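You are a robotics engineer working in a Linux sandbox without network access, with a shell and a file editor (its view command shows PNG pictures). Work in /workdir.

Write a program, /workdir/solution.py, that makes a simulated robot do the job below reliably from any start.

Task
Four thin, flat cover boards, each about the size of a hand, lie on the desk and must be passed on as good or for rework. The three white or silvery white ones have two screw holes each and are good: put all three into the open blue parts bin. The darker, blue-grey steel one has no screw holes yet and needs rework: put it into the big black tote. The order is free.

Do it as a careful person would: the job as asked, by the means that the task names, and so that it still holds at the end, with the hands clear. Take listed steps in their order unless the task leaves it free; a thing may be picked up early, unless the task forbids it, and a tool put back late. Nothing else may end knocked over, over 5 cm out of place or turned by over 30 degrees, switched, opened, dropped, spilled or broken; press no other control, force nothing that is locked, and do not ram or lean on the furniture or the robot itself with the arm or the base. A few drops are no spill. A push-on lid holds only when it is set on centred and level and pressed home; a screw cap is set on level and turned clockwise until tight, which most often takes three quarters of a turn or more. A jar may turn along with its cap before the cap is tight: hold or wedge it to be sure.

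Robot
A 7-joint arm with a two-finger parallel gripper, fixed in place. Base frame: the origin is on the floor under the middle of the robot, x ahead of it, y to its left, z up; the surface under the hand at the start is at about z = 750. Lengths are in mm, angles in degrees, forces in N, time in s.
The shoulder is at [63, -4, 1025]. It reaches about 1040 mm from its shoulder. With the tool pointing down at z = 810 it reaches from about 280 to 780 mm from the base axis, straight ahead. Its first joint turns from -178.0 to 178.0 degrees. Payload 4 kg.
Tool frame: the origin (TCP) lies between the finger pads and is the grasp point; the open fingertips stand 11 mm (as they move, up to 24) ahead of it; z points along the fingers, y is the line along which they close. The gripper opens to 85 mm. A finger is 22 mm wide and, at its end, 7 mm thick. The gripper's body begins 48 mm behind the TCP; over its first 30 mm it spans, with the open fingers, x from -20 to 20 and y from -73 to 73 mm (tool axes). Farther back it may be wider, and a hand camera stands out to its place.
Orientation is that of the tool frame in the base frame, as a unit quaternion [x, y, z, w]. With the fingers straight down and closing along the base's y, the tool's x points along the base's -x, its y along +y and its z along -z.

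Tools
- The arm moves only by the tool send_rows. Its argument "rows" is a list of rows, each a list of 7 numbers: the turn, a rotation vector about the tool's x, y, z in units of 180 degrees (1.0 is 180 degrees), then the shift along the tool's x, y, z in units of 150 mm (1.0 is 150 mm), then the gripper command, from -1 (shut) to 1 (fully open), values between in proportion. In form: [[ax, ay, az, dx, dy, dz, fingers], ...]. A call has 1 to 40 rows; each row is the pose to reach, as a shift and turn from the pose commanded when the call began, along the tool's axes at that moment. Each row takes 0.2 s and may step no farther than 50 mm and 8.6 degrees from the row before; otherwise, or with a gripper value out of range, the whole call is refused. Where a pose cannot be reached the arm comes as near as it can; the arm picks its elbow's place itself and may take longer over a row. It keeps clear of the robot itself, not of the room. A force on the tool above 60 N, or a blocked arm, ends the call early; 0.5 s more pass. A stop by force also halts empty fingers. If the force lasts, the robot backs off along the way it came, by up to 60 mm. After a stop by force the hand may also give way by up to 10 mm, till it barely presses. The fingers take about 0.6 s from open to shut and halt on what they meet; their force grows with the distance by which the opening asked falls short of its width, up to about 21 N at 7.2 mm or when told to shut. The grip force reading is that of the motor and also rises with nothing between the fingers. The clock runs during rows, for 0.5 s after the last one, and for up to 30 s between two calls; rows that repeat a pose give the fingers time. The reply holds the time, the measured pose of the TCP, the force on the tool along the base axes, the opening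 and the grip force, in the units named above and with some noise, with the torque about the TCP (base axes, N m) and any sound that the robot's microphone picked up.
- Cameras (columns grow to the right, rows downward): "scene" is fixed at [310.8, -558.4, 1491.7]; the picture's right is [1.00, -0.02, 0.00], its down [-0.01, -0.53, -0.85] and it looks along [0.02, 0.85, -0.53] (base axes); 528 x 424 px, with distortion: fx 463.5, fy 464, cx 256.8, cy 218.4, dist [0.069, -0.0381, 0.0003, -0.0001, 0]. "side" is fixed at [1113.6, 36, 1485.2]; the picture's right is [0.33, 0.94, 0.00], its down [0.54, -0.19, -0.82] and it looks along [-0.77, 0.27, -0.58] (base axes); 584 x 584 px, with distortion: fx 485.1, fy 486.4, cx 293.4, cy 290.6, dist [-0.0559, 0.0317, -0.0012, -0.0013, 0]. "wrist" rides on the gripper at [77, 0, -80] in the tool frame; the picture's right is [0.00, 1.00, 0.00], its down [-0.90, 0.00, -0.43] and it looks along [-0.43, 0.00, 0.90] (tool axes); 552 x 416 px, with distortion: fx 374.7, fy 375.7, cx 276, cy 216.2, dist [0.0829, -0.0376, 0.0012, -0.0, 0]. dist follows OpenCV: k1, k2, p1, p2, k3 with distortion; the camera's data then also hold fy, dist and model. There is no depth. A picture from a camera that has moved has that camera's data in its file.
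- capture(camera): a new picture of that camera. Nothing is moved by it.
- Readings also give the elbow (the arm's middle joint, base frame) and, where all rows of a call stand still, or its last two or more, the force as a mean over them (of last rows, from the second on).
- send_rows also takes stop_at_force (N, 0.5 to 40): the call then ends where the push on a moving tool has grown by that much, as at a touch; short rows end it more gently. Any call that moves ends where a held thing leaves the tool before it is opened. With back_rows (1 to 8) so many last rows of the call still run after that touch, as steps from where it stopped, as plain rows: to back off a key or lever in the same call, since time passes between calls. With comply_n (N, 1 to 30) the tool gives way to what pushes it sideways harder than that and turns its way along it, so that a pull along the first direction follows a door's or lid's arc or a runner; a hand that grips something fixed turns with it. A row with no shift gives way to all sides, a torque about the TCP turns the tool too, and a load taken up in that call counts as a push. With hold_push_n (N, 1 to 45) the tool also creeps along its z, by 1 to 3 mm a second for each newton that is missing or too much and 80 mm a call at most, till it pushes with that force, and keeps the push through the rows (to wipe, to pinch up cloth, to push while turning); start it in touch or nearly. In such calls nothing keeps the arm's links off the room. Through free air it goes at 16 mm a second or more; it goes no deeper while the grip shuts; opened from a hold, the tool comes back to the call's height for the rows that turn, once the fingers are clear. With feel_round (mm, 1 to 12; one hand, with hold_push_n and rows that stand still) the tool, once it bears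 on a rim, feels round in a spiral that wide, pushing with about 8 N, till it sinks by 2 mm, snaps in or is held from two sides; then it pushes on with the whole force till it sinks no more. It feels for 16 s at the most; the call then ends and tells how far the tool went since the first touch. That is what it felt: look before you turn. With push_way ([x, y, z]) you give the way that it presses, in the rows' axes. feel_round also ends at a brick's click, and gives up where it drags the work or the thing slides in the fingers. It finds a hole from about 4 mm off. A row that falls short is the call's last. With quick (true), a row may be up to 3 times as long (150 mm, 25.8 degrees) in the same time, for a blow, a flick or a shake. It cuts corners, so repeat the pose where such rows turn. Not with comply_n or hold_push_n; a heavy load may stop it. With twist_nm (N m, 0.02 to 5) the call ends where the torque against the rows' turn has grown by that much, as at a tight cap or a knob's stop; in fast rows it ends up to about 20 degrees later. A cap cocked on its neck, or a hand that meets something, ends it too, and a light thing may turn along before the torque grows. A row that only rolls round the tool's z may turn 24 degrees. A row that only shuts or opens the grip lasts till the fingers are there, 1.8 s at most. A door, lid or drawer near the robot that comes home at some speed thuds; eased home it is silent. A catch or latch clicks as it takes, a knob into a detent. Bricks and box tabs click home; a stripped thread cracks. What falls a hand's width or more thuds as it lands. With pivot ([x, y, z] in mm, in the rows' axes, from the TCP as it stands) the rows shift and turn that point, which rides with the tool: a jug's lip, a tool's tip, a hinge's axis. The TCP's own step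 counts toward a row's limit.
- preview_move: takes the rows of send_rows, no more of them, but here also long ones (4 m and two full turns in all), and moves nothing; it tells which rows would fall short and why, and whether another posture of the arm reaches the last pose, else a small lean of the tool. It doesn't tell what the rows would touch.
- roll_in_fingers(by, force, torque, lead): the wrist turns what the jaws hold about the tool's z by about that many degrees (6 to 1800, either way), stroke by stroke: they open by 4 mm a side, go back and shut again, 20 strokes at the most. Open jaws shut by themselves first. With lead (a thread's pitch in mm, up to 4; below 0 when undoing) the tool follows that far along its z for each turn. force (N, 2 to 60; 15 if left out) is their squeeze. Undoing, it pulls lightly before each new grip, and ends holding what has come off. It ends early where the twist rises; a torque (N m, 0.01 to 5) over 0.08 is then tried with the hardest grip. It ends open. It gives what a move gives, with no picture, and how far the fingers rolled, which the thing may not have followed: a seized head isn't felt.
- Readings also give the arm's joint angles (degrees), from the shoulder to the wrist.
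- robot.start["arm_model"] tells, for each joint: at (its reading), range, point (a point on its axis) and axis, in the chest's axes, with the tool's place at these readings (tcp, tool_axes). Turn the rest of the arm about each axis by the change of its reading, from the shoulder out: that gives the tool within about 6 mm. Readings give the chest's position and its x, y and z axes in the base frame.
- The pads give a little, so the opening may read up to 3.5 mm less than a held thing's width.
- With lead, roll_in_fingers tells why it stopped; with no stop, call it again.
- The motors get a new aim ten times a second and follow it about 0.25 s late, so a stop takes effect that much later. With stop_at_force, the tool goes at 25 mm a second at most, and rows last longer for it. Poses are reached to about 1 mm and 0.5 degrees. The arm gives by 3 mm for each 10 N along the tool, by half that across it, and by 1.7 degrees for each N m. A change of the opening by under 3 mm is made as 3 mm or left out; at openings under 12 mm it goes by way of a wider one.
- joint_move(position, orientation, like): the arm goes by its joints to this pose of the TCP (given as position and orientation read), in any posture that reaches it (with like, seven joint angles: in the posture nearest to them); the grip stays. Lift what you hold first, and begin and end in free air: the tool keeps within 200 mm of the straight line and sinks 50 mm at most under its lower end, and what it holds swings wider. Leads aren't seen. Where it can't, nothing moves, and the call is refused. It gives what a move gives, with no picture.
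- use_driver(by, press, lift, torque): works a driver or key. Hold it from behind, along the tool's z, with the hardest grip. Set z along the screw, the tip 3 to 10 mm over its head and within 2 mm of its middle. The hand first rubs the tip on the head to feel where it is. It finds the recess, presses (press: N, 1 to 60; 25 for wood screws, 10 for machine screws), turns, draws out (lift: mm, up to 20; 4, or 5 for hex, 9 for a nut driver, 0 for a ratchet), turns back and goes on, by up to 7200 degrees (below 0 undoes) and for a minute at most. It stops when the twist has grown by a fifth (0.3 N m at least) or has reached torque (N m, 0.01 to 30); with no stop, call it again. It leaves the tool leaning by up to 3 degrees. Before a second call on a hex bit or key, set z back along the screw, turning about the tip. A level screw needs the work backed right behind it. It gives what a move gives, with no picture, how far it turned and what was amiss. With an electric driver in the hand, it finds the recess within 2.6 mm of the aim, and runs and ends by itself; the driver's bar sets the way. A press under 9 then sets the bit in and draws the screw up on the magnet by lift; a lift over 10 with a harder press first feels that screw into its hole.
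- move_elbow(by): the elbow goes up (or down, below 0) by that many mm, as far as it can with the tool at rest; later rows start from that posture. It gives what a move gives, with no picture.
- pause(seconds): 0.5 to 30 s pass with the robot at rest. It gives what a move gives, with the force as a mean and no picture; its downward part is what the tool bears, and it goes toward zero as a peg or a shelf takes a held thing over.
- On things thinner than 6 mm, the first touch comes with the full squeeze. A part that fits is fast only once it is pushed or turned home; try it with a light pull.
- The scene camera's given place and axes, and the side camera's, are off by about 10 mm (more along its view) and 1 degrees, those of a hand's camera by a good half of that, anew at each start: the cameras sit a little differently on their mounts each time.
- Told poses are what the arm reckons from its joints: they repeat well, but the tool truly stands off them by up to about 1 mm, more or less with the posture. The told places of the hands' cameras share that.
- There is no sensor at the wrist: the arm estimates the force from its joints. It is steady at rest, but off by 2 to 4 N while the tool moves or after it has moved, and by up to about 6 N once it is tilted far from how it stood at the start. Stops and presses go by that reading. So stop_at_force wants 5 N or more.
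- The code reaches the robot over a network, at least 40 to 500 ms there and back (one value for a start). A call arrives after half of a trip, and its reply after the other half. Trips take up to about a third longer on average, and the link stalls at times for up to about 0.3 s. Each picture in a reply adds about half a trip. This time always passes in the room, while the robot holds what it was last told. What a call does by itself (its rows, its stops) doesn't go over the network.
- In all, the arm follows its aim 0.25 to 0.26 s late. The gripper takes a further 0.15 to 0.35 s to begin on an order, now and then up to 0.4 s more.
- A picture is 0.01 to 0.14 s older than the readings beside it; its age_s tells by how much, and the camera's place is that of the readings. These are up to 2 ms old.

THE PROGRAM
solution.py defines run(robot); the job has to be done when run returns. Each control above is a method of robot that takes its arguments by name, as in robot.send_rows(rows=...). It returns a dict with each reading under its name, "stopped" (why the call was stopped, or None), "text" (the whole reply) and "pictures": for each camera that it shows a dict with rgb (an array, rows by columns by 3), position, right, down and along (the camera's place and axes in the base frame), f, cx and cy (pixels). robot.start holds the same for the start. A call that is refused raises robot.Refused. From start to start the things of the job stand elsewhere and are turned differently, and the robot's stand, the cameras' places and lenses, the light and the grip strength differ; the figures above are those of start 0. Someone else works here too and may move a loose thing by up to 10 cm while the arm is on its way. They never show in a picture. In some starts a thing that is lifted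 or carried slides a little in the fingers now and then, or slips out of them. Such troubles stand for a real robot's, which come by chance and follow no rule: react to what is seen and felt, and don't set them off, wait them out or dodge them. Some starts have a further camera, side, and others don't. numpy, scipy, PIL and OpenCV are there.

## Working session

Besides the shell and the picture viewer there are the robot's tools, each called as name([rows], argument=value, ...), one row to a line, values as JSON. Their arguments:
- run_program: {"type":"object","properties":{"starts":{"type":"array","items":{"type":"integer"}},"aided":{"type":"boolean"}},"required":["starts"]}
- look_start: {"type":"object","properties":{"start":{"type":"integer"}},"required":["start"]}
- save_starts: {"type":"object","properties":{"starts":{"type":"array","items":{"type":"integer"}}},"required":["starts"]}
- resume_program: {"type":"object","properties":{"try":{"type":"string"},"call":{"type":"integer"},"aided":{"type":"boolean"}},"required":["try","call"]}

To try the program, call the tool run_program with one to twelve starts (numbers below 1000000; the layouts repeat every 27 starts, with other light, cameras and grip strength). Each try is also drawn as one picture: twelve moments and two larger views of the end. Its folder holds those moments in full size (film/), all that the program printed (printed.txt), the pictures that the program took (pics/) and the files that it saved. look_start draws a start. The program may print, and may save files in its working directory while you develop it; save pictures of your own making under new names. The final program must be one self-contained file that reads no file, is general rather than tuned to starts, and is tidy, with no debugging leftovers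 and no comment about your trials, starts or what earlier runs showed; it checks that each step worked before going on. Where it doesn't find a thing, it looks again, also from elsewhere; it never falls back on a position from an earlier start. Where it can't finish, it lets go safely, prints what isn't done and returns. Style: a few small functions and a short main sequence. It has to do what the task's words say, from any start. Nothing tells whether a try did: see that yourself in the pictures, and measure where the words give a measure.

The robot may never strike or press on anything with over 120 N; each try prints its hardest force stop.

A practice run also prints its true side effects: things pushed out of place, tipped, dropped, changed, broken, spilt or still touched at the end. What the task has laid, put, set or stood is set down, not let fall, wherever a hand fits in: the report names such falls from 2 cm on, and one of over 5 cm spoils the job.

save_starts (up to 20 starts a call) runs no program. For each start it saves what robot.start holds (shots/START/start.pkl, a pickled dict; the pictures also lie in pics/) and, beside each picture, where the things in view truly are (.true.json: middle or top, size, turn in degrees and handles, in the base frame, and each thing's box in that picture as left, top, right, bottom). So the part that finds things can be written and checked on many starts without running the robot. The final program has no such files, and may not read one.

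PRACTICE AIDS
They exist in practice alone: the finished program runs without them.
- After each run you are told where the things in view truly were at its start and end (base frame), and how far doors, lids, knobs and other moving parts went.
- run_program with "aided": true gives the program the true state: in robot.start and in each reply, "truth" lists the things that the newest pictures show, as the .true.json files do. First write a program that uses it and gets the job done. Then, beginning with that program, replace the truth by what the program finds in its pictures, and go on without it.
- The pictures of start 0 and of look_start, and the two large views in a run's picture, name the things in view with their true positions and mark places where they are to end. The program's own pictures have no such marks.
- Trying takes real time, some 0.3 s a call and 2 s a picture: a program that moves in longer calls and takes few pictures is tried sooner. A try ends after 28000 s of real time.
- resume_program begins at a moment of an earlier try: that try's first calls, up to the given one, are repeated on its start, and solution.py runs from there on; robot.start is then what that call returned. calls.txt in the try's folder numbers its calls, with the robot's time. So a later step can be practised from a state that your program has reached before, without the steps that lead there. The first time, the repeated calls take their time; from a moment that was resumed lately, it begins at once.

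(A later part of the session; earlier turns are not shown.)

```bash
cd /workdir; ls; ls runs | tail -30; wc -l src/*.py; cat runs/025_start2010/trace.txt | head -150
```

```text
br.py
build.sh
cal.py
cal2.py
e1.py
e2.py
e3.py
e4.py
e5.py
explore_lib.py
final.py
fing.py
geo.py
keep_dev1.py
keep_v20.py
layout.py
mont.py
motion_lib.py
ov.py
pics
runs
shots
showlog.py
solution.py
src
start0
sub.py
summ.py
t1.py
t2.py
t3.py
t4.py
t5.py
t6.py
t7.py
t8.py
t9.py
tb.py
tint.py
tp.py
tq.py
v
vp.py
021_start280
021_start284
021_start286
021_start288
021_start289
022_start280
022_start290
022_start292
022_start293
022_start294
022_start295
023_start1000
023_start1001
023_start1002
023_start1003
023_start1004
023_start1005
023_start1006
023_start293
024_start141
025_start2005
025_start2006
025_start2007
025_start2008
025_start2009
025_start2010
025_start2011
025_start2012
025_start2013
025_start2014
   98 src/a_head.py
  366 src/b_see.py
   58 src/c_arm.py
  190 src/d_plan.py
  297 src/e_job.py
   30 src/gather.py
   56 src/z_dev.py
 1095 total
   go 1 [277 255 1183 180 0.00] -> [277 255 1183] [0.10 -0.50 0.40] 85 0.00 0.90 
   go 1 [117 501 1110 84 -35] -> [117 501 1110] [2.7 -1.80 -2.3] 85 0.10 4.8 
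look 0 [] [0.00 0.00 0.00 0.00 0.00 0.00]
   go 1 [345 416 1110 56 -35] -> [346 416 1110] [1.00 -0.40 -1.00] 85 0.00 8.3 
look 1 [w(615,418,76 s1.17) w(395,443,82 s1.15) s(487,536,135 s0.66)] [0.01 0.52 3.7 0.09 0.08 -0.01]
   go 1 [507 233 1110 27.5 -35] -> [508 234 1111] [2.0 -0.50 -0.50] 85 0.10 11.9 
look 2 [w(520,240,17 s1.24) w(614,416,76 s1.18) s(488,529,135 s0.86)] [1.78 1.30 0.09 0.62 0.08 -0.03]
  locate drill [(488,773) 117 0.19]
   go 1 [463 728 1122 61 -30] -> [466 728 1123] [0.80 -1.60 -2.6] 85 0.10 19.6 
look 3 [] [1.78 1.30 0.09 0.62 0.08 -0.03]
  locate drill [(527,553) 316 0.22]
   go 1 [535 502 1122 100 -30] -> [535 502 1120] [0.60 -0.60 1.00] 85 0.20 24.4 
look 4 [w(615,412,76 s1.16) s(487,529,135 s0.82)] [2.0 3.5 -0.72 -0.10 0.23 0.11]
  locate drill [(476,739) 3.6 0.19]
   go 1 [426 730 1122 10.7 -30] -> [425 730 1122] [1.10 -2.5 -0.20] 85 0.10 31 
look 5 [] [2.0 3.5 -0.72 -0.10 0.23 0.11]
  locate drill [(224,748) 248 0.20]
inspect drill [(488,773) 117 0.19] 
  locate bin [(782,241) 137 0.45]
   go 1 [688 210 1130 18.4 -35] -> [689 210 1130] [0.80 0.00 -1.90] 85 0.10 38 
look 6 [] [2.0 3.5 -0.72 -0.10 0.23 0.11]
  locate bin [(757,265) 134 0.57]
inspect bin [(782,241) 137 0.45] bin[(757,265) 134]
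  locate tote [(143,700) 48 0.38]
   go 1 [130 590 1200 83 -35] -> [129 588 1200] [2.0 -1.40 0.10] 85 0.10 46 
look 7 [] [2.0 3.5 -0.72 -0.10 0.23 0.11]
  locate tote [(106,740) 48 0.58]
inspect tote [(143,700) 48 0.38] tote[(106,740) 48]
   go 1 [564 -4.0 1110 -0.45 -35] -> [568 -1.90 1113] [0.90 1.40 -0.20] 85 0.10 53 
look 8 [] [2.0 3.5 -0.72 -0.10 0.23 0.11]
   go 1 [438 335 1110 42 -35] -> [437 335 1108] [1.60 -3.3 -0.80] 85 0.00 57 
look 9 [w(613,416,76 s1.19) w(394,440,82 s1.18) s(485,533,136 s0.59)] [1.95 2.4 -0.85 0.04 0.22 0.07]
   go 1 [236 473 1110 70 -35] -> [235 472 1110] [2.6 -1.20 -0.80] 85 0.10 61 
look 10 [s(483,533,135 s0.71)] [1.95 2.4 -0.85 0.04 0.22 0.07]
   go 1 [-6.3 500 1110 98 -35] -> [-5.9 501 1110] [2.5 -0.60 0.60] 85 0.00 64 
look 11 [] [1.95 2.4 -0.85 0.04 0.22 0.07]
  locate drill [(-18,665) 314 0.19]
   go 1 [-11.7 614 1122 97 -30] -> [-11.3 615 1122] [2.7 -2.9 0.20] 85 0.00 69 
look 12 [] [1.95 2.4 -0.85 0.04 0.22 0.07]
  locate drill [(-75,799) 43 0.21]
   go 1 [-32 773 1122 150 -30] -> [-31 772 1122] [2.0 -0.40 -0.50] 85 0.10 74 
look 13 [] [1.95 2.4 -0.85 0.04 0.22 0.07]
  locate drill [(-6,887) 71 0.20]
   go 1 [-42 851 1122 44 -30] -> [-26.3 812 1130] [4.2 -5.2 2.3] 85 0.20 79 stopped in row 13: the force on the tool passed its limit at 60 N (the
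   TEXT [101 51 -7.5 25.0 25.5 68 -41] [stopped in row 13: the force on the tool passed its limit at 60 N (the readings are from after the stop); the commanded pose is now the measured one]
look 14 [] [1.95 2.4 -0.85 0.04 0.22 0.07]
  locate drill [(5,603) 357 0.22]
inspect drill [(-18,665) 314 0.19] 
   go 1 [-125 469 1110 112 -35] -> [-128 469 1108] [1.70 -0.10 0.00] 85 0.10 85 
look 15 [] [1.95 2.4 -0.85 0.04 0.22 0.07]
   go 2 [-80 353 1150 112 0.00] -> [-80 354 1151] [-0.30 -0.10 0.40] 85 0.00 88 
straighten [62 22.1 -75 76 21.6 97 -21.8]
   go 1 [550 118 1110 13.5 -35] -> [551 117 1111] [-1.20 -1.90 -1.60] 85 0.00 93 
look 16 [w(613,416,76 s1.18)] [1.84 1.50 -1.33 0.16 0.20 0.01]
  locate drill [(-11,869) 72 0.19]
   go 2 [429 89 1150 13.5 0.00] -> [428 90 1150] [1.30 -0.70 2.2] 85 0.10 99 
straighten [11.5 9.4 -2.5 77 0.60 94 -0.40]
   go 1 [-6.6 818 1122 95 -30] -> [-8.6 817 1123] [2.0 -1.50 -0.20] 85 0.10 108 
look 17 [] [1.84 1.50 -1.33 0.16 0.20 0.01]
  locate drill [(-21,875) 65 0.22]
   go 1 [21.1 846 1122 145 -30] -> [21.7 847 1123] [1.60 -0.90 -0.60] 85 0.20 112 
look 18 [] [1.84 1.50 -1.33 0.16 0.20 0.01]
  locate drill [(15,617) 344 0.23]
   go 1 [-21.0 581 1122 44 -30] -> [-21.3 582 1123] [3.0 -0.20 -1.30] 85 0.10 119 
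look 19 [] [1.84 1.50 -1.33 0.16 0.20 0.01]
  locate drill [(217,742) 29.7 0.19]
inspect drill [(-11,869) 72 0.19] 
   go 1 [389 428 1128 166 -10.0] -> [388 428 1127] [0.30 1.50 -0.50] 85 0.10 125 
look 20 [w(394,440,82 s1.18) w(613,415,76 s1.17) s(485,532,135 s0.66)] [1.60 0.68 -1.46 0.29 0.13 -0.05]
  locate bin [(764,270) 134 0.59]
  locate tote [(105,742) 48 0.53]
  locate monitor [(784,450) 45 0.72]
  berth [[742 293 770 -46 0.00] 13.4]
  berth [[770 264 770 -45 0.00] 11.1]
  berth [[736 298 770 -46 0.00] 13.8]
  berth [[771 263 770 -46 0.00] 11.0]
  berth [[750 284 770 -45 0.00] 12.7]
  berth [[770 264 770 -45 0.00] 11.1]
  berth [[120 728 773 138 0.00] 24.7]
  berth [[104 743 773 138 0.00] 5.2]
  berth [[84 760 773 -42 0.00] 24.7]
  berth [[98 748 773 138 0.00] -1.78]
  berth [[120 728 773 138 0.00] 24.7]
  berth [[113 735 773 138 0.00] 15.8]
survey True bin[(764,270) 134] tote[(105,742) 48] monitor[(784,450) 45]
   go 2 [291 301 1150 166 0.00] -> [290 302 1149] [-1.30 -1.60 -0.80] 85 0.10 131 
straighten [49 9.4 -4.6 77 0.80 94 -0.50]
   go 3 [480 385 1075 42 -25.0] -> [480 386 1075] [1.40 -3.1 -0.10] 85 0.10 138 
look 21 [w(614,415,76 s1.20) w(394,440,82 s1.19) s(486,533,135 s0.65)] [1.46 0.93 -1.45 0.27 0.11 -0.06]
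   go 3 [491 224 945 27.5 -25.0] -> [490 225 945] [-0.50 -0.20 -0.50] 85 0.00 141 
look 22 [w(518,236,18 s1.18)] [1.40 0.77 -1.48 0.29 0.11 -0.06]
face_down False -0.12 (486,533)
   go 3 [508 510 920 135 0.00] -> [508 510 920] [0.50 0.20 0.90] 80 0.10 147 
track 23 s(486,533,135 s0.65) -> s(486,532,135 s0.76) [1.40 0.77 -1.48 0.29 0.11 -0.06]
   go 1 [509 509 788 135 0.00] -> [510 509 787] [0.00 -0.70 0.30] 80 0.00 149 
track 24 s(486,532,135 s0.76) -> s(486,533,135 s0.64) [1.40 0.77 -1.48 0.29 0.11 -0.06]
   go 1 [508 510 780 135 0.00] -> [508 510 781] [0.30 0.30 0.30] 80 0.10 150 
   go 1 [508 510 756 135 0.00] -> [509 512 763] [-1.00 -2.8 2.2] 80 0.10 152 stopped in row 8: the force on the tool changed by as much as was aske
   go 1 [509 512 764 135 0.00] -> [509 512 766] [-0.50 -0.40 3.4] 70 27.7 154 
   go 1 [509 512 795 135 0.00] -> [508 511 792] [1.30 -1.80 -2.3] 70 28.1 155 
pick True grip(s(486,533,135 s0.64) f0 o32 w80 m48)
trestle [446 432 771 172 0.00]
   go 3 [446 432 796 172 0.00] -> [447 433 796] [1.40 -1.20 -1.80] 70 27.8 158 
   go 1 [446 432 796 172 0.00] -> [447 433 796] [-0.90 -0.90 -0.80] 70 28.0 158 
   go 1 [446 432 764 172 0.00] -> [446 432 772] [-0.70 -1.20 -0.50] 70 28.3 161 stopped in row 9: the force on the tool changed by as much as was aske
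   go 1 [446 432 772 172 0.00] -> [446 432 772] [-0.10 -1.80 0.30] 78 0.00 162 
put True [446 432 771 172 0.00] [446 432 772]
   go 1 [446 432 756 172 0.00] -> [446 432 764] [0.30 -0.80 2.0] 79 0.60 164 stopped in row 5: the force on the tool changed by as much as was aske
   go 1 [446 432 765 172 0.00] -> [447 432 767] [-1.00 -2.2 3.1] 70 28.1 165 
   go 1 [446 432 795 172 0.00] -> [446 432 793] [-0.80 -0.10 -1.70] 70 28.5 166 
  berth [[120 728 773 138 0.00] 24.7]
   go 4 [120 728 980 138 0.00] -> [119 727 979] [0.90 -0.40 -1.60] 70 27.3 172 
   go 1 [120 728 798 138 0.00] -> [121 728 797] [-1.00 0.60 -1.40] 70 27.8 180 
   go 1 [120 728 766 138 0.00] -> [120 729 774] [-0.50 0.50 3.5] 70 27.7 182 stopped in row 9: the force on the tool changed by as much as was aske
   go 1 [120 729 774 138 0.00] -> [120 729 774] [0.00 -0.60 1.40] 78 0.10 184 
put True [120 728 773 138 0.00] [120 729 774]
   go 1 [121 729 799 138 0.00] -> [121 729 799] [-0.20 -0.20 -1.90] 78 0.00 185 
   go 3 [121 729 980 138 0.00] -> [119 729 979] [0.80 -1.30 1.80] 78 0.10 187 
check 25 w(96,749,138 s0.00) 762 -> s(98,749,139 s0.89)
   go 3 [121 729 1060 138 0.00] -> [121 728 1062] [0.20 -1.80 -0.70] 78 0.00 189 
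   go 3 [484 344 1075 39 -25.0] -> [484 345 1075] [1.40 -1.20 1.50] 85 0.00 193 
look 26 [w(518,237,17 s1.25) w(613,415,76 s1.21) w(393,441,82 s1.17)] [1.43 0.78 -1.43 0.29 0.11 -0.06]
   go 3 [389 409 920 82 0.00] -> [389 410 920] [0.20 -0.60 -0.80] 80 0.00 196 
track 27 w(393,441,82 s1.17) -> w(394,440,82 s1.18) [1.38 0.38 -1.45 0.33 0.10 -0.06]
   go 1 [389 408 788 82 0.00] -> [389 409 789] [1.50 -3.3 -0.20] 80 0.00 200 
track 28 w(394,440,82 s1.18) -> w(400,438,79 s0.07) [1.38 0.38 -1.45 0.33 0.10 -0.06]
pick False grip(w(394,440,82 s1.18) f0 o32 w80 m50)
   go 1 [389 408 813 82 0.00] -> [390 408 813] [-0.90 -0.10 0.40] 80 0.00 201 
   go 3 [389 408 1060 82 0.00] -> [389 407 1060] [-0.40 -1.00 0.10] 80 0.10 203 
   go 3 [483 344 1075 39 -25.0] -> [483 344 1075] [0.60 -1.60 -0.70] 85 0.10 206 
look 29 [w(518,237,17 s1.23) w(444,491,82 s1.21) w(613,415,76 s1.20)] [1.40 0.35 -1.40 0.33 0.10 -0.06]
   go 3 [440 459 920 82 0.00] -> [441 459 919] [0.10 -1.30 0.10] 80 0.00 209 
track 30 w(444,491,82 s1.21) -> w(445,490,82 s1.19) [1.34 0.08 -1.41 0.36 0.10 -0.06]
   go 1 [441 458 788 82 0.00] -> [442 458 789] [-0.10 -0.70 1.10] 80 0.00 212 
track 31 w(445,490,82 s1.19) -> w(446,491,82 s0.79) [1.34 0.08 -1.41 0.36 0.10 -0.06]
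   go 1 [442 459 780 82 0.00] -> [442 459 779] [-0.10 -1.70 0.70] 80 0.10 213 
   go 1 [442 459 756 82 0.00] -> [442 459 763] [-0.70 -0.70 3.4] 80 0.40 215 stopped in row 7: the force on the tool changed by as much as was aske
   go 1 [442 459 764 82 0.00] -> [442 460 767] [0.50 0.20 3.8] 70 27.2 216 
   go 1 [442 459 795 82 0.00] -> [441 458 793] [-1.00 -1.10 -2.0] 70 28.0 217 
pick True grip(w(446,491,82 s0.79) f0 o32 w80 m50)
  berth [[742 293 770 -46 0.00] 13.4]
   go 4 [742 293 900 -46 0.00] -> [742 294 902] [-1.70 -0.70 -0.20] 70 27.5 224 
   go 1 [742 293 795 -46 0.00] -> [741 292 795] [-0.60 -0.80 2.7] 70 27.9 228 
   go 1 [742 293 763 -46 0.00] -> [742 293 772] [0.30 0.40 1.10] 70 27.7 231 stopped in row 9: the force on the tool changed by as much as was aske
   go 1 [742 293 772 -46 0.00] -> [742 293 772] [0.60 -1.00 0.80] 78 0.10 232 
put True [742 293 770 -46 0.00] [742 293 772]
   go 1 [742 293 797 -46 0.00] -> [742 293 798] [0.50 -0.80 -1.20] 78 0.00 234 
   go 3 [742 293 980 -46 0.00] -> [741 292 980] [0.60 -2.2 0.20] 78 0.10 236 
check 32 w(764,270,-46 s0.00) 760 -> w(762,272,-46 s1.26)
   go 3 [742 293 1060 -46 0.00] -> [741 293 1061] [0.20 -2.5 0.10] 78 0.20 237 
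```

```bash
cd /workdir; cat src/a_head.py src/b_see.py
```

```text
"""Sort four cover boards: those with screw holes go into the blue bin, the blank one into the black tote.

Places on the desk are complex numbers x + iy (base frame, mm). A hand pose is (x, y, z, yaw, lean):
yaw is the heading of the hand's camera side, and a positive lean tips the wrist towards that side.
"""
from contextlib import suppress
from dataclasses import dataclass, replace
from itertools import combinations, product

import cv2
import numpy as np
from numpy.linalg import norm
from scipy.optimize import least_squares
from scipy.spatial.transform import Rotation, Slerp

DESK, ABOVE = 750, 1060                 # the desk's top, and a level over all that stands on it
AXIS = 60 + 0j                          # where the arm's first joint stands
SHOULDER = np.array([60, 0, 1025])
UPPER_ARM, FOREARM, WRIST = 421, 314, 310
REACH = 729                             # from the shoulder to the wrist joint
CAMERA = np.array([77, 0, -80]), np.array([-.43, 0, .9])
PADS = np.array([[-9, -42.5, 10], [-9, 42.5, 10]])   # the open pads' innermost points in the hand's picture
LENGTH, WIDTH, HOLE = 114, 70, 41.5     # a board, and its holes' distance from the middle
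WIDE, OPEN, SHUT, NARROW = 85, 80, 58, 16


def turn(degrees):
    return np.exp(1j * np.radians(degrees))


def wrap(degrees, period=360):
    return (degrees + period / 2) % period - period / 2


def bearing(place):
    return np.angle(place - AXIS, deg=True)


def flat(points):
    return points[..., 0] + 1j * points[..., 1]


def solid(place, *more):
    return np.stack(np.broadcast_arrays(np.real(place), np.imag(place), *more), -1).astype(float)


def pose_at(place, z, yaw, lean=0):
    """A hand pose, with the yaw within half a turn of the arm's own direction."""
    return solid(place, z, bearing(place) + wrap(yaw - bearing(place)), lean)


def turns_of(poses):
    """The tool's orientation at each pose, tipped outward where the arm could not reach or bend so far."""
    poses = np.atleast_2d(poses)
    turns = Rotation.from_euler('ZYX', np.c_[poses[:, 3:], np.full(len(poses), 180)], degrees=True)
    hinge = solid(-1j * turn(bearing(flat(poses))), 0)
    for _ in range(6):
        fingers = turns.apply([0, 0, 1])
        wrist = poses[:, :3] - WRIST * fingers - SHOULDER
        span = norm(wrist, axis=1)
        slope = np.arcsin(wrist[:, 2] / span) - np.arccos(((FOREARM ** 2 + span ** 2 - UPPER_ARM ** 2) / (2 * FOREARM * span)).clip(-1, 1))
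        bend = np.arccos((solid(turn(bearing(flat(wrist) + AXIS)) * np.cos(slope), np.sin(slope)) * fingers).sum(1))
        excess = np.maximum((span - REACH) / WRIST, (bend - np.radians(110)) / 2).clip(0)
        if not excess.any():
            break
        turns = Rotation.from_rotvec(hinge * excess[:, None]) * turns
    return turns


def path_through(poses):
    """Closely spaced poses along a route; each leg swings round the arm's first joint."""
    poses = np.array(poses)
    angle = bearing(flat(poses))
    polar = np.c_[abs(flat(poses) - AXIS), angle, poses[:, 2:]]
    counts = np.ceil(abs(np.diff(poses, axis=0) / [15, 15, 15, 8, 4]).max(1)).astype(int)
    legs = np.vstack([polar[:1]] + [np.linspace(a, b, n + 1)[1:] for a, b, n in zip(polar, polar[1:], counts)])
    return solid(AXIS + legs[:, 0] * turn(legs[:, 1]), *legs[:, 2:].T)


def viewpoint(place, height, twist=0, lean=-25, z=DESK):
    """The pose from which the hand's camera looks at a place at level z from that height above it."""
    yaw = bearing(place) + twist
    offset, along = Rotation.from_euler('ZYX', [yaw, lean, 180], degrees=True).apply(np.array(CAMERA))
    tcp = solid(place, z) + along * height / along[2] - offset
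    return pose_at(flat(tcp), tcp[2], yaw, lean)


def at_level(pose, z):
    return np.r_[pose[:2], z, pose[3:]]


def backed(pose, distance):
    """The pose drawn back along the fingers."""
    return pose - np.r_[turns_of(pose).apply([0, 0, distance])[0], 0, 0]


def twist_of(pose):
    return abs(pose[3] - bearing(flat(pose)))


# ---------------------------------------------------------------- seeing

@dataclass
class View:
    """A picture, the camera that took it, and the pixels that no finger hides."""
    rgb: np.ndarray
    lens: tuple
    place: np.ndarray
    axes: np.ndarray
    free: np.ndarray

    @classmethod
    def of(cls, picture):
        lens = picture['f'], picture.get('fy', picture['f']), picture['cx'], picture['cy'], *picture.get('dist', [0] * 5)
        axes = np.array([picture['right'], picture['down'], picture['along']])
        return cls(picture['rgb'], lens, np.array(picture['position']), axes, np.ones(picture['rgb'].shape[:2], np.uint8))

    def pixels(self, points):
        fx, fy, cx, cy, k1, k2, p1, p2, k3 = self.lens
        local = (points - self.place) @ self.axes.T
        x, y = (np.clip(local[..., i] / local[..., 2].clip(1), -1, 1) for i in (0, 1))
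        r = x * x + y * y
        gain = 1 + r * (k1 + r * (k2 + r * k3))
        return np.stack([fx * (x * gain + 2 * p1 * x * y + p2 * (r + 2 * x * x)) + cx,
                         fy * (y * gain + 2 * p2 * x * y + p1 * (r + 2 * y * y)) + cy], -1)

    def laid(self, sheet, z):
        """The colours seen at a sheet's cells if it lies at height z, and which cells are in sight."""
        pixels = self.pixels(solid(sheet.places, z)).astype(np.float32)
        colours = cv2.remap(self.rgb.astype(np.float32), pixels, None, cv2.INTER_LINEAR, borderMode=cv2.BORDER_REPLICATE)
        return colours, cv2.remap(self.free, pixels, None, cv2.INTER_NEAREST) > 0

    @property
    def bright(self):
        """The brightness of the lightest large surface, which is the desk."""
        return np.percentile(self.rgb[self.free > 0], 90)

    @property
    def desk(self):
        """The colour of the bare desk."""
        colours = self.rgb[self.free > 0][::7]
        return np.median(colours[np.argsort(abs(colours.mean(1) - .88 * self.bright))[:len(colours) // 4]], 0) + 1

    def hide(self, points):
        cv2.fillConvexPoly(self.free, cv2.convexHull(self.pixels(points).astype(np.int32)), 0)

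    def moved(self, error):
        """The same view from a camera that is shifted (mm) and turned (degrees) on its mount."""
        axes = Rotation.from_rotvec(error[3:], degrees=True).as_matrix() @ self.axes
        return replace(self, place=self.place + error[:3] @ self.axes, axes=axes)


class Sheet:
    """A square grid of places, on which patterns of sample points are matched against maps."""

    def __init__(self, middle, radius, cell):
        ticks = np.arange(-radius, radius, cell)
        self.cell, self.places = cell, middle + ticks + 1j * ticks[:, None]

    def read(self, values, places):
        cells = (np.asarray(places) - self.places[0, 0]) / self.cell
        where = solid(cells.reshape(-1, cells.shape[-1] if cells.ndim else 1)).astype(np.float32)
        return cv2.remap(values.astype(np.float32), where, None, cv2.INTER_LINEAR).reshape(cells.shape)

    def scan(self, pattern, yaws):
        """For each cell, the best score of a pattern there, and the yaw that gives it."""
        scores = np.zeros((len(yaws), *self.places.shape), np.float32)
        for score, yaw in zip(scores, yaws):
            for values, points, weight in pattern(yaw):
                kernel = kernel_of(points * turn(yaw) / self.cell)
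                score += weight * cv2.filter2D(values, -1, kernel, borderType=cv2.BORDER_CONSTANT)
        return scores.max(0), np.asarray(yaws)[scores.argmax(0)]

    def settle(self, layers, place, yaw, shift, swing):
        """Move a pattern to where it fits best nearby; return its place, yaw and score."""
        steps = np.array(list(product(np.linspace(-1, 1, 9), repeat=3)))
        for scale in (1, .3, .1):
            places, yaws = place + flat(steps) * shift * scale, yaw + steps[:, 2] * swing * scale
            scores = sum(weight * self.read(values, places[:, None] + points.ravel() * turn(yaws)[:, None]).mean(1)
                         for values, points, weight in layers) - 1e-4 * norm(steps, axis=1)
            place, yaw = places[scores.argmax()], yaws[scores.argmax()]
        return place, yaw, scores.max()


def outline(length, width, count=16):
    """Points along a rectangle's sides: the two long ones, then the two ends."""
    t = np.linspace(-.46, .46, count)
    return np.array([t * length + .5j * width, t * length - .5j * width, t * width * 1j + length / 2, t * width * 1j - length / 2])


def patch(length, width, count=7):
    t = np.linspace(-.5, .5, count)
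    return (t * length + 1j * width * t[:, None]).ravel()


def kernel_of(offsets):
    """A filter kernel that takes the mean over those offsets (in cells)."""
    cells = np.round(solid(offsets.ravel())).astype(int)
    half = abs(cells).max()
    kernel = np.zeros((2 * half + 1, 2 * half + 1), np.float32)
    np.add.at(kernel, (cells[:, 1] + half, cells[:, 0] + half), 1 / len(cells))
    return kernel


def blur(values, sigma):
    return cv2.GaussianBlur(values, (0, 0), sigma)


def spread(values, cells):
    return cv2.dilate(values.astype(np.float32), np.ones((cells, cells), np.uint8))


class Edges:
    """The straight, sharp edges of a picture, laid on a sheet at one height."""

    def __init__(self, view, sheet, z):
        self.sheet, self.maps = sheet, {}
        self.colours, seen = view.laid(sheet, z)
        self.seen = spread(~seen, 5) == 0
        self.grain = max(.9, .9 * (view.place[2] - z) / view.lens[0] / sheet.cell)
        logs = np.log(self.colours + 20)
        shade = blur(np.dstack([logs.mean(2), 1.5 * (logs[..., 2] - logs[..., 0])]), self.grain)
        self.gy, self.gx = np.gradient(shade, axis=(0, 1)) * self.seen[..., None]
        self.strength = np.sqrt((self.gx ** 2 + self.gy ** 2).sum(2))
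        self.bright, self.desk = view.bright, view.desk
        noise = np.percentile(self.strength[self.seen], 30) if self.seen.any() else 1
        self.scale = .55 * spread(self.strength, 2 * round(2 * self.grain) + 1) + .5 * noise + 1e-4

    def along(self, yaw):
        """How clearly, from 0 to 1, an edge runs through each cell in that direction."""
        yaw = 3 * round(yaw / 3) % 180
        if yaw not in self.maps:
            way = turn(yaw)
            line = kernel_of(np.linspace(-9, 9, 40) * way / self.sheet.cell)
            step = cv2.filter2D(self.gy * np.float32(way.real) - self.gx * np.float32(way.imag), -1, line)
            step = cv2.magnitude(*cv2.split(step))
            self.maps[yaw] = np.where(self.seen, (step - blur(step, 3 * self.grain)).clip(0) / self.scale, np.float32(.15))
        return self.maps[yaw]

    def rectangle(self, yaw):
        """The layers that score a board's outline."""
        sides = outline(LENGTH, WIDTH)
        return [(blur(spread(self.along(yaw + 90 * i), 3), .7), sides[2 * i:2 * i + 2], .5) for i in (0, 1)]

    def spots(self, place, yaw):
        """Depth and place of the darkest small spot at each of a board's hole places that is in sight."""
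        grey, size = blur(self.colours.mean(2), .7), 2 * round(5 / self.sheet.cell) + 1
        depth = 1 - grey / cv2.morphologyEx(grey, cv2.MORPH_CLOSE, np.ones((size, size), np.uint8)).clip(1)
        spots = []
        for expected in place + np.array([HOLE, -HOLE]) * turn(yaw):
            near = abs(self.sheet.places - expected) < 7
            if near.any() and self.seen[near].all():
                weights = (depth[near] - .4 * depth[near].max()).clip(0) + 1e-9
                spots.append((depth[near].max(), np.average(self.sheet.places[near], weights=weights)))
        return spots

    def marks(self, place, yaw):
        """How clearly each side of a board shows, for the sides that are in sight."""
        marks, slips = [], np.linspace(-2.5, 2.5, 11)[:, None]
        for side, across in zip(outline(LENGTH, WIDTH, 24), (1j, 1j, 1, 1)):
            side = side[self.sheet.read(self.seen, place + side * turn(yaw)) > .99]
            if len(side) > 7:
                values = self.sheet.read(self.along(yaw + 90 * (across == 1)), place + (side + slips * across) * turn(yaw))
                marks.append(np.median(values, axis=1).max())
        return np.array(marks)

    def board(self, place, yaw, shift=4, swing=3):
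        """The best guess at a board near that place and yaw; its score tells whether it is one."""
        place, yaw, _ = self.sheet.settle(self.rectangle(yaw), place, yaw, shift, swing)
        marks, spots = self.marks(place, yaw), self.spots(place, yaw)
        inside = place + patch(LENGTH - 20, WIDTH - 20, 11) * turn(yaw)
        colour = np.array([np.median(self.sheet.read(self.colours[..., i], inside)) for i in range(3)])
        light = colour.min() > .5 * self.bright
        smooth = np.percentile(self.sheet.read(self.strength, inside), 75) < .04
        score = np.prod(marks.clip(.05)) ** (1 / len(marks)) if len(marks) > 1 and spots and light and smooth else 0
        holes = np.array([spot for depth, spot in spots if depth > .11])
        if len(holes) == 2 and abs(abs(holes[0] - holes[1]) - 2 * HOLE) < 5:
            return Board(holes.mean(), yaw + wrap(np.angle(holes[0] - holes[1], deg=True) - yaw), True, 1.4 * score, holes)
        good = bool(spots) and np.mean([depth for depth, _ in spots]) > .09
        red, _, blue = np.log((colour + 1) / self.desk)
        return Board(place, yaw, good, score, None, len(marks) == 4 and len(spots) == 2 and not good, 3 * red - 2 * blue)


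@dataclass
class Board:
    place: complex
    yaw: float
    good: bool
    score: float
    holes: np.ndarray = None
    whole: bool = True
    pallor: float = 0       # above zero if lighter and less blue than the desk

    def apart(self, place, yaw):
        """How far another pose is from this board's, counting its turn as well."""
        return abs(place - self.place) + 2 * abs(wrap(yaw - self.yaw, 180))

    def lies_on(self, other):
        """Of two boards that overlap, the upper is the steel one, which is moved first, or else the clearer one."""
        points = (self.place + patch(LENGTH, WIDTH, 15) * turn(self.yaw) - other.place) * turn(-other.yaw)
        overlap = np.any((abs(points.real) < LENGTH / 2 - 3) & (abs(points.imag) < WIDTH / 2 - 3))
        return overlap and (other.good, self.score) > (self.good, other.score)


def distinct(boards):
    """The clearest sighting of each board."""
    kept = []
    for board in sorted(boards, key=lambda board: -board.score):
        if all(other.apart(board.place, board.yaw) > 55 for other in kept):
            kept.append(board)
    return kept


def measure(view, board, z, shift, swing):
    """The board as the view shows it at level z, within `shift` and `swing` of where it is thought to lie."""
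    return Edges(view, Sheet(board.place, 80 + shift, 1), z).board(board.place, board.yaw, shift, swing)


def find_boards(view):
    """All boards that lie flat in the picture."""
    height = view.place[2] - DESK
    sheet = Sheet(flat(view.place - view.axes[2] * height / view.axes[2, 2]), min(.9 * height, 400), np.clip(height / 220, 1, 2))
    edges = Edges(view, sheet, DESK + 4)
    scores, yaws = sheet.scan(edges.rectangle, np.arange(0, 180, 3.))
    scores *= blur(edges.colours.min(2), 10 / sheet.cell) > .4 * edges.bright
    guesses = []
    while len(guesses) < 24 and scores.max() > .3:
        peak = np.unravel_index(scores.argmax(), scores.shape)
        guesses.append(edges.board(sheet.places[peak], yaws[peak]))
        scores[abs(sheet.places - sheet.places[peak]) < 12] = 0
        scores[guesses[-1].apart(sheet.places, yaws) < 50 * (guesses[-1].score > .65)] = 0
    return distinct(board for board in guesses if board.whole and board.score > (.6 if board.good else .53))


def pad_misfit(shots):
    """How far the pads stand in the picture from where a given mount error would put them.

    The shots are views with the hand open, each with the pads' places; the pads alone are dark in all of them.
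    """
    view, pads = shots[0]
    dark = np.max([view.rgb.mean(2) / view.bright for view, _ in shots], 0) < .35
    told, edges = view.pixels(pads).astype(int), []
    for (column, row), inward in zip(told, (1, -1)):
        found = np.flatnonzero(dark[row - 50:row + 50].sum(0) > 6)
        edges.append(inward * (inward * found[abs(found - column) < 40] + .5).max(initial=-1e4))
    clear = (abs(edges - told[:, 0]) < 37) & (len(shots) > 2)
    return lambda error: (view.moved(error).pixels(pads)[:, 0] - edges)[clear]


def mount_error(sightings, pads):
    """How the hand's camera is off its told place, from the finger pads and from screw holes seen in several pictures."""
    def on_desk(error):
        views = [view.moved(error) for view, _, _ in sightings]
        rays = [directions @ view.axes for view, (_, directions, _) in zip(views, sightings)]
        return np.array([flat(view.place + ray * (DESK + 5 - view.place[2]) / ray[:, 2:]) for view, ray in zip(views, rays)])

    def misfit(error):
        holes = on_desk(error)
        gaps = np.array([holes[i] - holes[j, ::order] for i, j, order in pairs]).ravel()
        return np.r_[gaps.real, gaps.imag, abs(holes[:, 0] - holes[:, 1]) - 2 * HOLE, pads(error), error[:3] / 8, error[3:]]

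    if not sightings:
        return np.zeros(6)
    told = on_desk(np.zeros(6))
    pairs = [(i, j, order) for i, j in combinations(range(len(told)), 2) for order in (1, -1)
             if sightings[i][2] == sightings[j][2] and abs(told[i] - told[j, ::order]).max() < 24]
    return least_squares(misfit, np.zeros(6), loss='soft_l1', f_scale=.7).x


def blue(rgb):
    return (rgb[..., 2] > 1.6 * rgb[..., 0] + 12) & (rgb[..., 2] > rgb[..., 1])


def purple(rgb):
    return np.minimum(rgb[..., 0], rgb[..., 2]) > 1.25 * rgb[..., 1] + 6


def black(rgb):
    return rgb.max(-1) < 75


def rim(colour, z, length, width):
    return [(colour, z, outline(length - 10, width - 10), .5), (colour, z, outline(length + 10, width + 10), -.5),
            (colour, z, outline(length - 30, width - 30), .5), (colour, z, outline(length + 30, width + 30), -.5)]


LOOKS = {   # colour, height, points in the thing's own axes, weight
    'bin': rim(blue, DESK + 85, 250, 190),
    'tote': rim(black, DESK + 168, 336, 252),
    'monitor': [(blue, DESK + 85, patch(20, 600, 12) + 15, 1), (blue, DESK + 85, patch(20, 600, 12) - 15, -1)],
    'drill': [(purple, DESK + 193, patch(78, 46) - 24, .5), (purple, DESK + 193, outline(125, 68) - 14, -.5),
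              (black, DESK + 193, patch(44, 22) + 82, .3), (black, DESK + 193, outline(44, 56)[:2] + 88, -.2),
              (purple, DESK + 55, patch(80, 54), .2)],
}


def locate(name, views, sheet, allowed=True):
    """Place, yaw and score of a thing: its colours must show at its points in all the views that see them."""
    maps = {}
    for colour, z in {layer[:2] for layer in LOOKS[name]}:
        laid = [view.laid(sheet, z) for view in views]
        share = sum(colour(rgb) & seen for rgb, seen in laid) / (sum(seen for _, seen in laid) + .2)
        maps[colour, z] = blur((share ** 2).astype(np.float32), .7)
    layers = [(maps[colour, z], points, weight) for colour, z, points, weight in LOOKS[name]]
    scores, yaws = sheet.scan(lambda yaw: layers, np.arange(0, 360, 4.))
    peak = np.unravel_index((scores * allowed * (abs(abs(sheet.places - AXIS) - 650) < 250)).argmax(), scores.shape)
    return sheet.settle(layers, sheet.places[peak], yaws[peak], 2 * sheet.cell, 4)


INSPECT = {     # level looked at, camera's height over it, the hand's lean, fewest looks, score of a clear sight
    'drill': (DESK + 170, 310, -30, 2, .4), 'bin': (DESK, 490, -35, 1, .45), 'tote': (DESK, 560, -35, 1, .45),
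}


def find_monitor(views, bin_spot, sheet):
    """The monitor's face, which is as blue as the bin."""
    views = [replace(view, free=view.free.copy()) for view in views]
    corners = bin_spot[0] + patch(270, 210, 2) * turn(bin_spot[1])
    for view in views:
        if abs(flat(view.place) - bin_spot[0]) < 550:
            view.hide(np.vstack([solid(corners, DESK), solid(corners, DESK + 95)]))
    *spot, score = locate('monitor', views, sheet)
    return {'monitor': spot} if score > .2 else {}


def wrist_view(picture, state):
    view = View.of(picture)
    tool, half = Rotation.from_quat(state['orientation']), state['grip_width'] / 2
    for side in (1, -1):
        finger = [(x, side * (half + y), z) for x, y, z in product((-14, 14), (-4, 12), (20, -10))]
        finger += [(x, side * (half + y), -25) for x, y in product((-24, 24), (-4, 40))]
        view.hide(tool.apply(finger) + state['position'])
    view.free[:9] = 0
    return view


class Eyes:
    """The hand's camera, which calibrates itself on the fingers and the screw holes that it sees."""

    def __init__(self, arm):
        self.arm, self.error, self.touches = arm, np.zeros(6), 0
        self.told, self.shots, self.sightings = [], [], []

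    @property
    def views(self):
        return [view.moved(self.error) for view in self.told]

    def look(self):
        self.told.append(wrist_view(self.arm.robot.capture(camera='wrist')['pictures']['wrist'], self.arm.state))
        if not self.shots or self.arm.state['grip_width'] > WIDE - 1 and len(self.shots) < 10:
            self.shots.append((self.told[-1], self.arm.position + self.arm.orientation.apply(PADS)))
        return self.told[-1].moved(self.error)

    def learn(self, boards):
        """Take in the holes of the newest picture; they are matched with those seen since a board was last touched."""
        view = self.told[-1].moved(self.error)
        self.sightings += [(self.told[-1], (solid(board.holes, DESK + 4) - view.place) @ view.axes.T, self.touches)
                           for board in boards if board.holes is not None]
        self.error = mount_error(self.sightings, pad_misfit(self.shots))

    def track(self, board, shift, swing):
        """A fresh, close measurement of a board that should lie where it was last seen."""
        self.learn([measure(self.look(), board, DESK + 4, shift, swing)])
        return measure(self.told[-1].moved(self.error), board, DESK + 4, shift, swing)
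```

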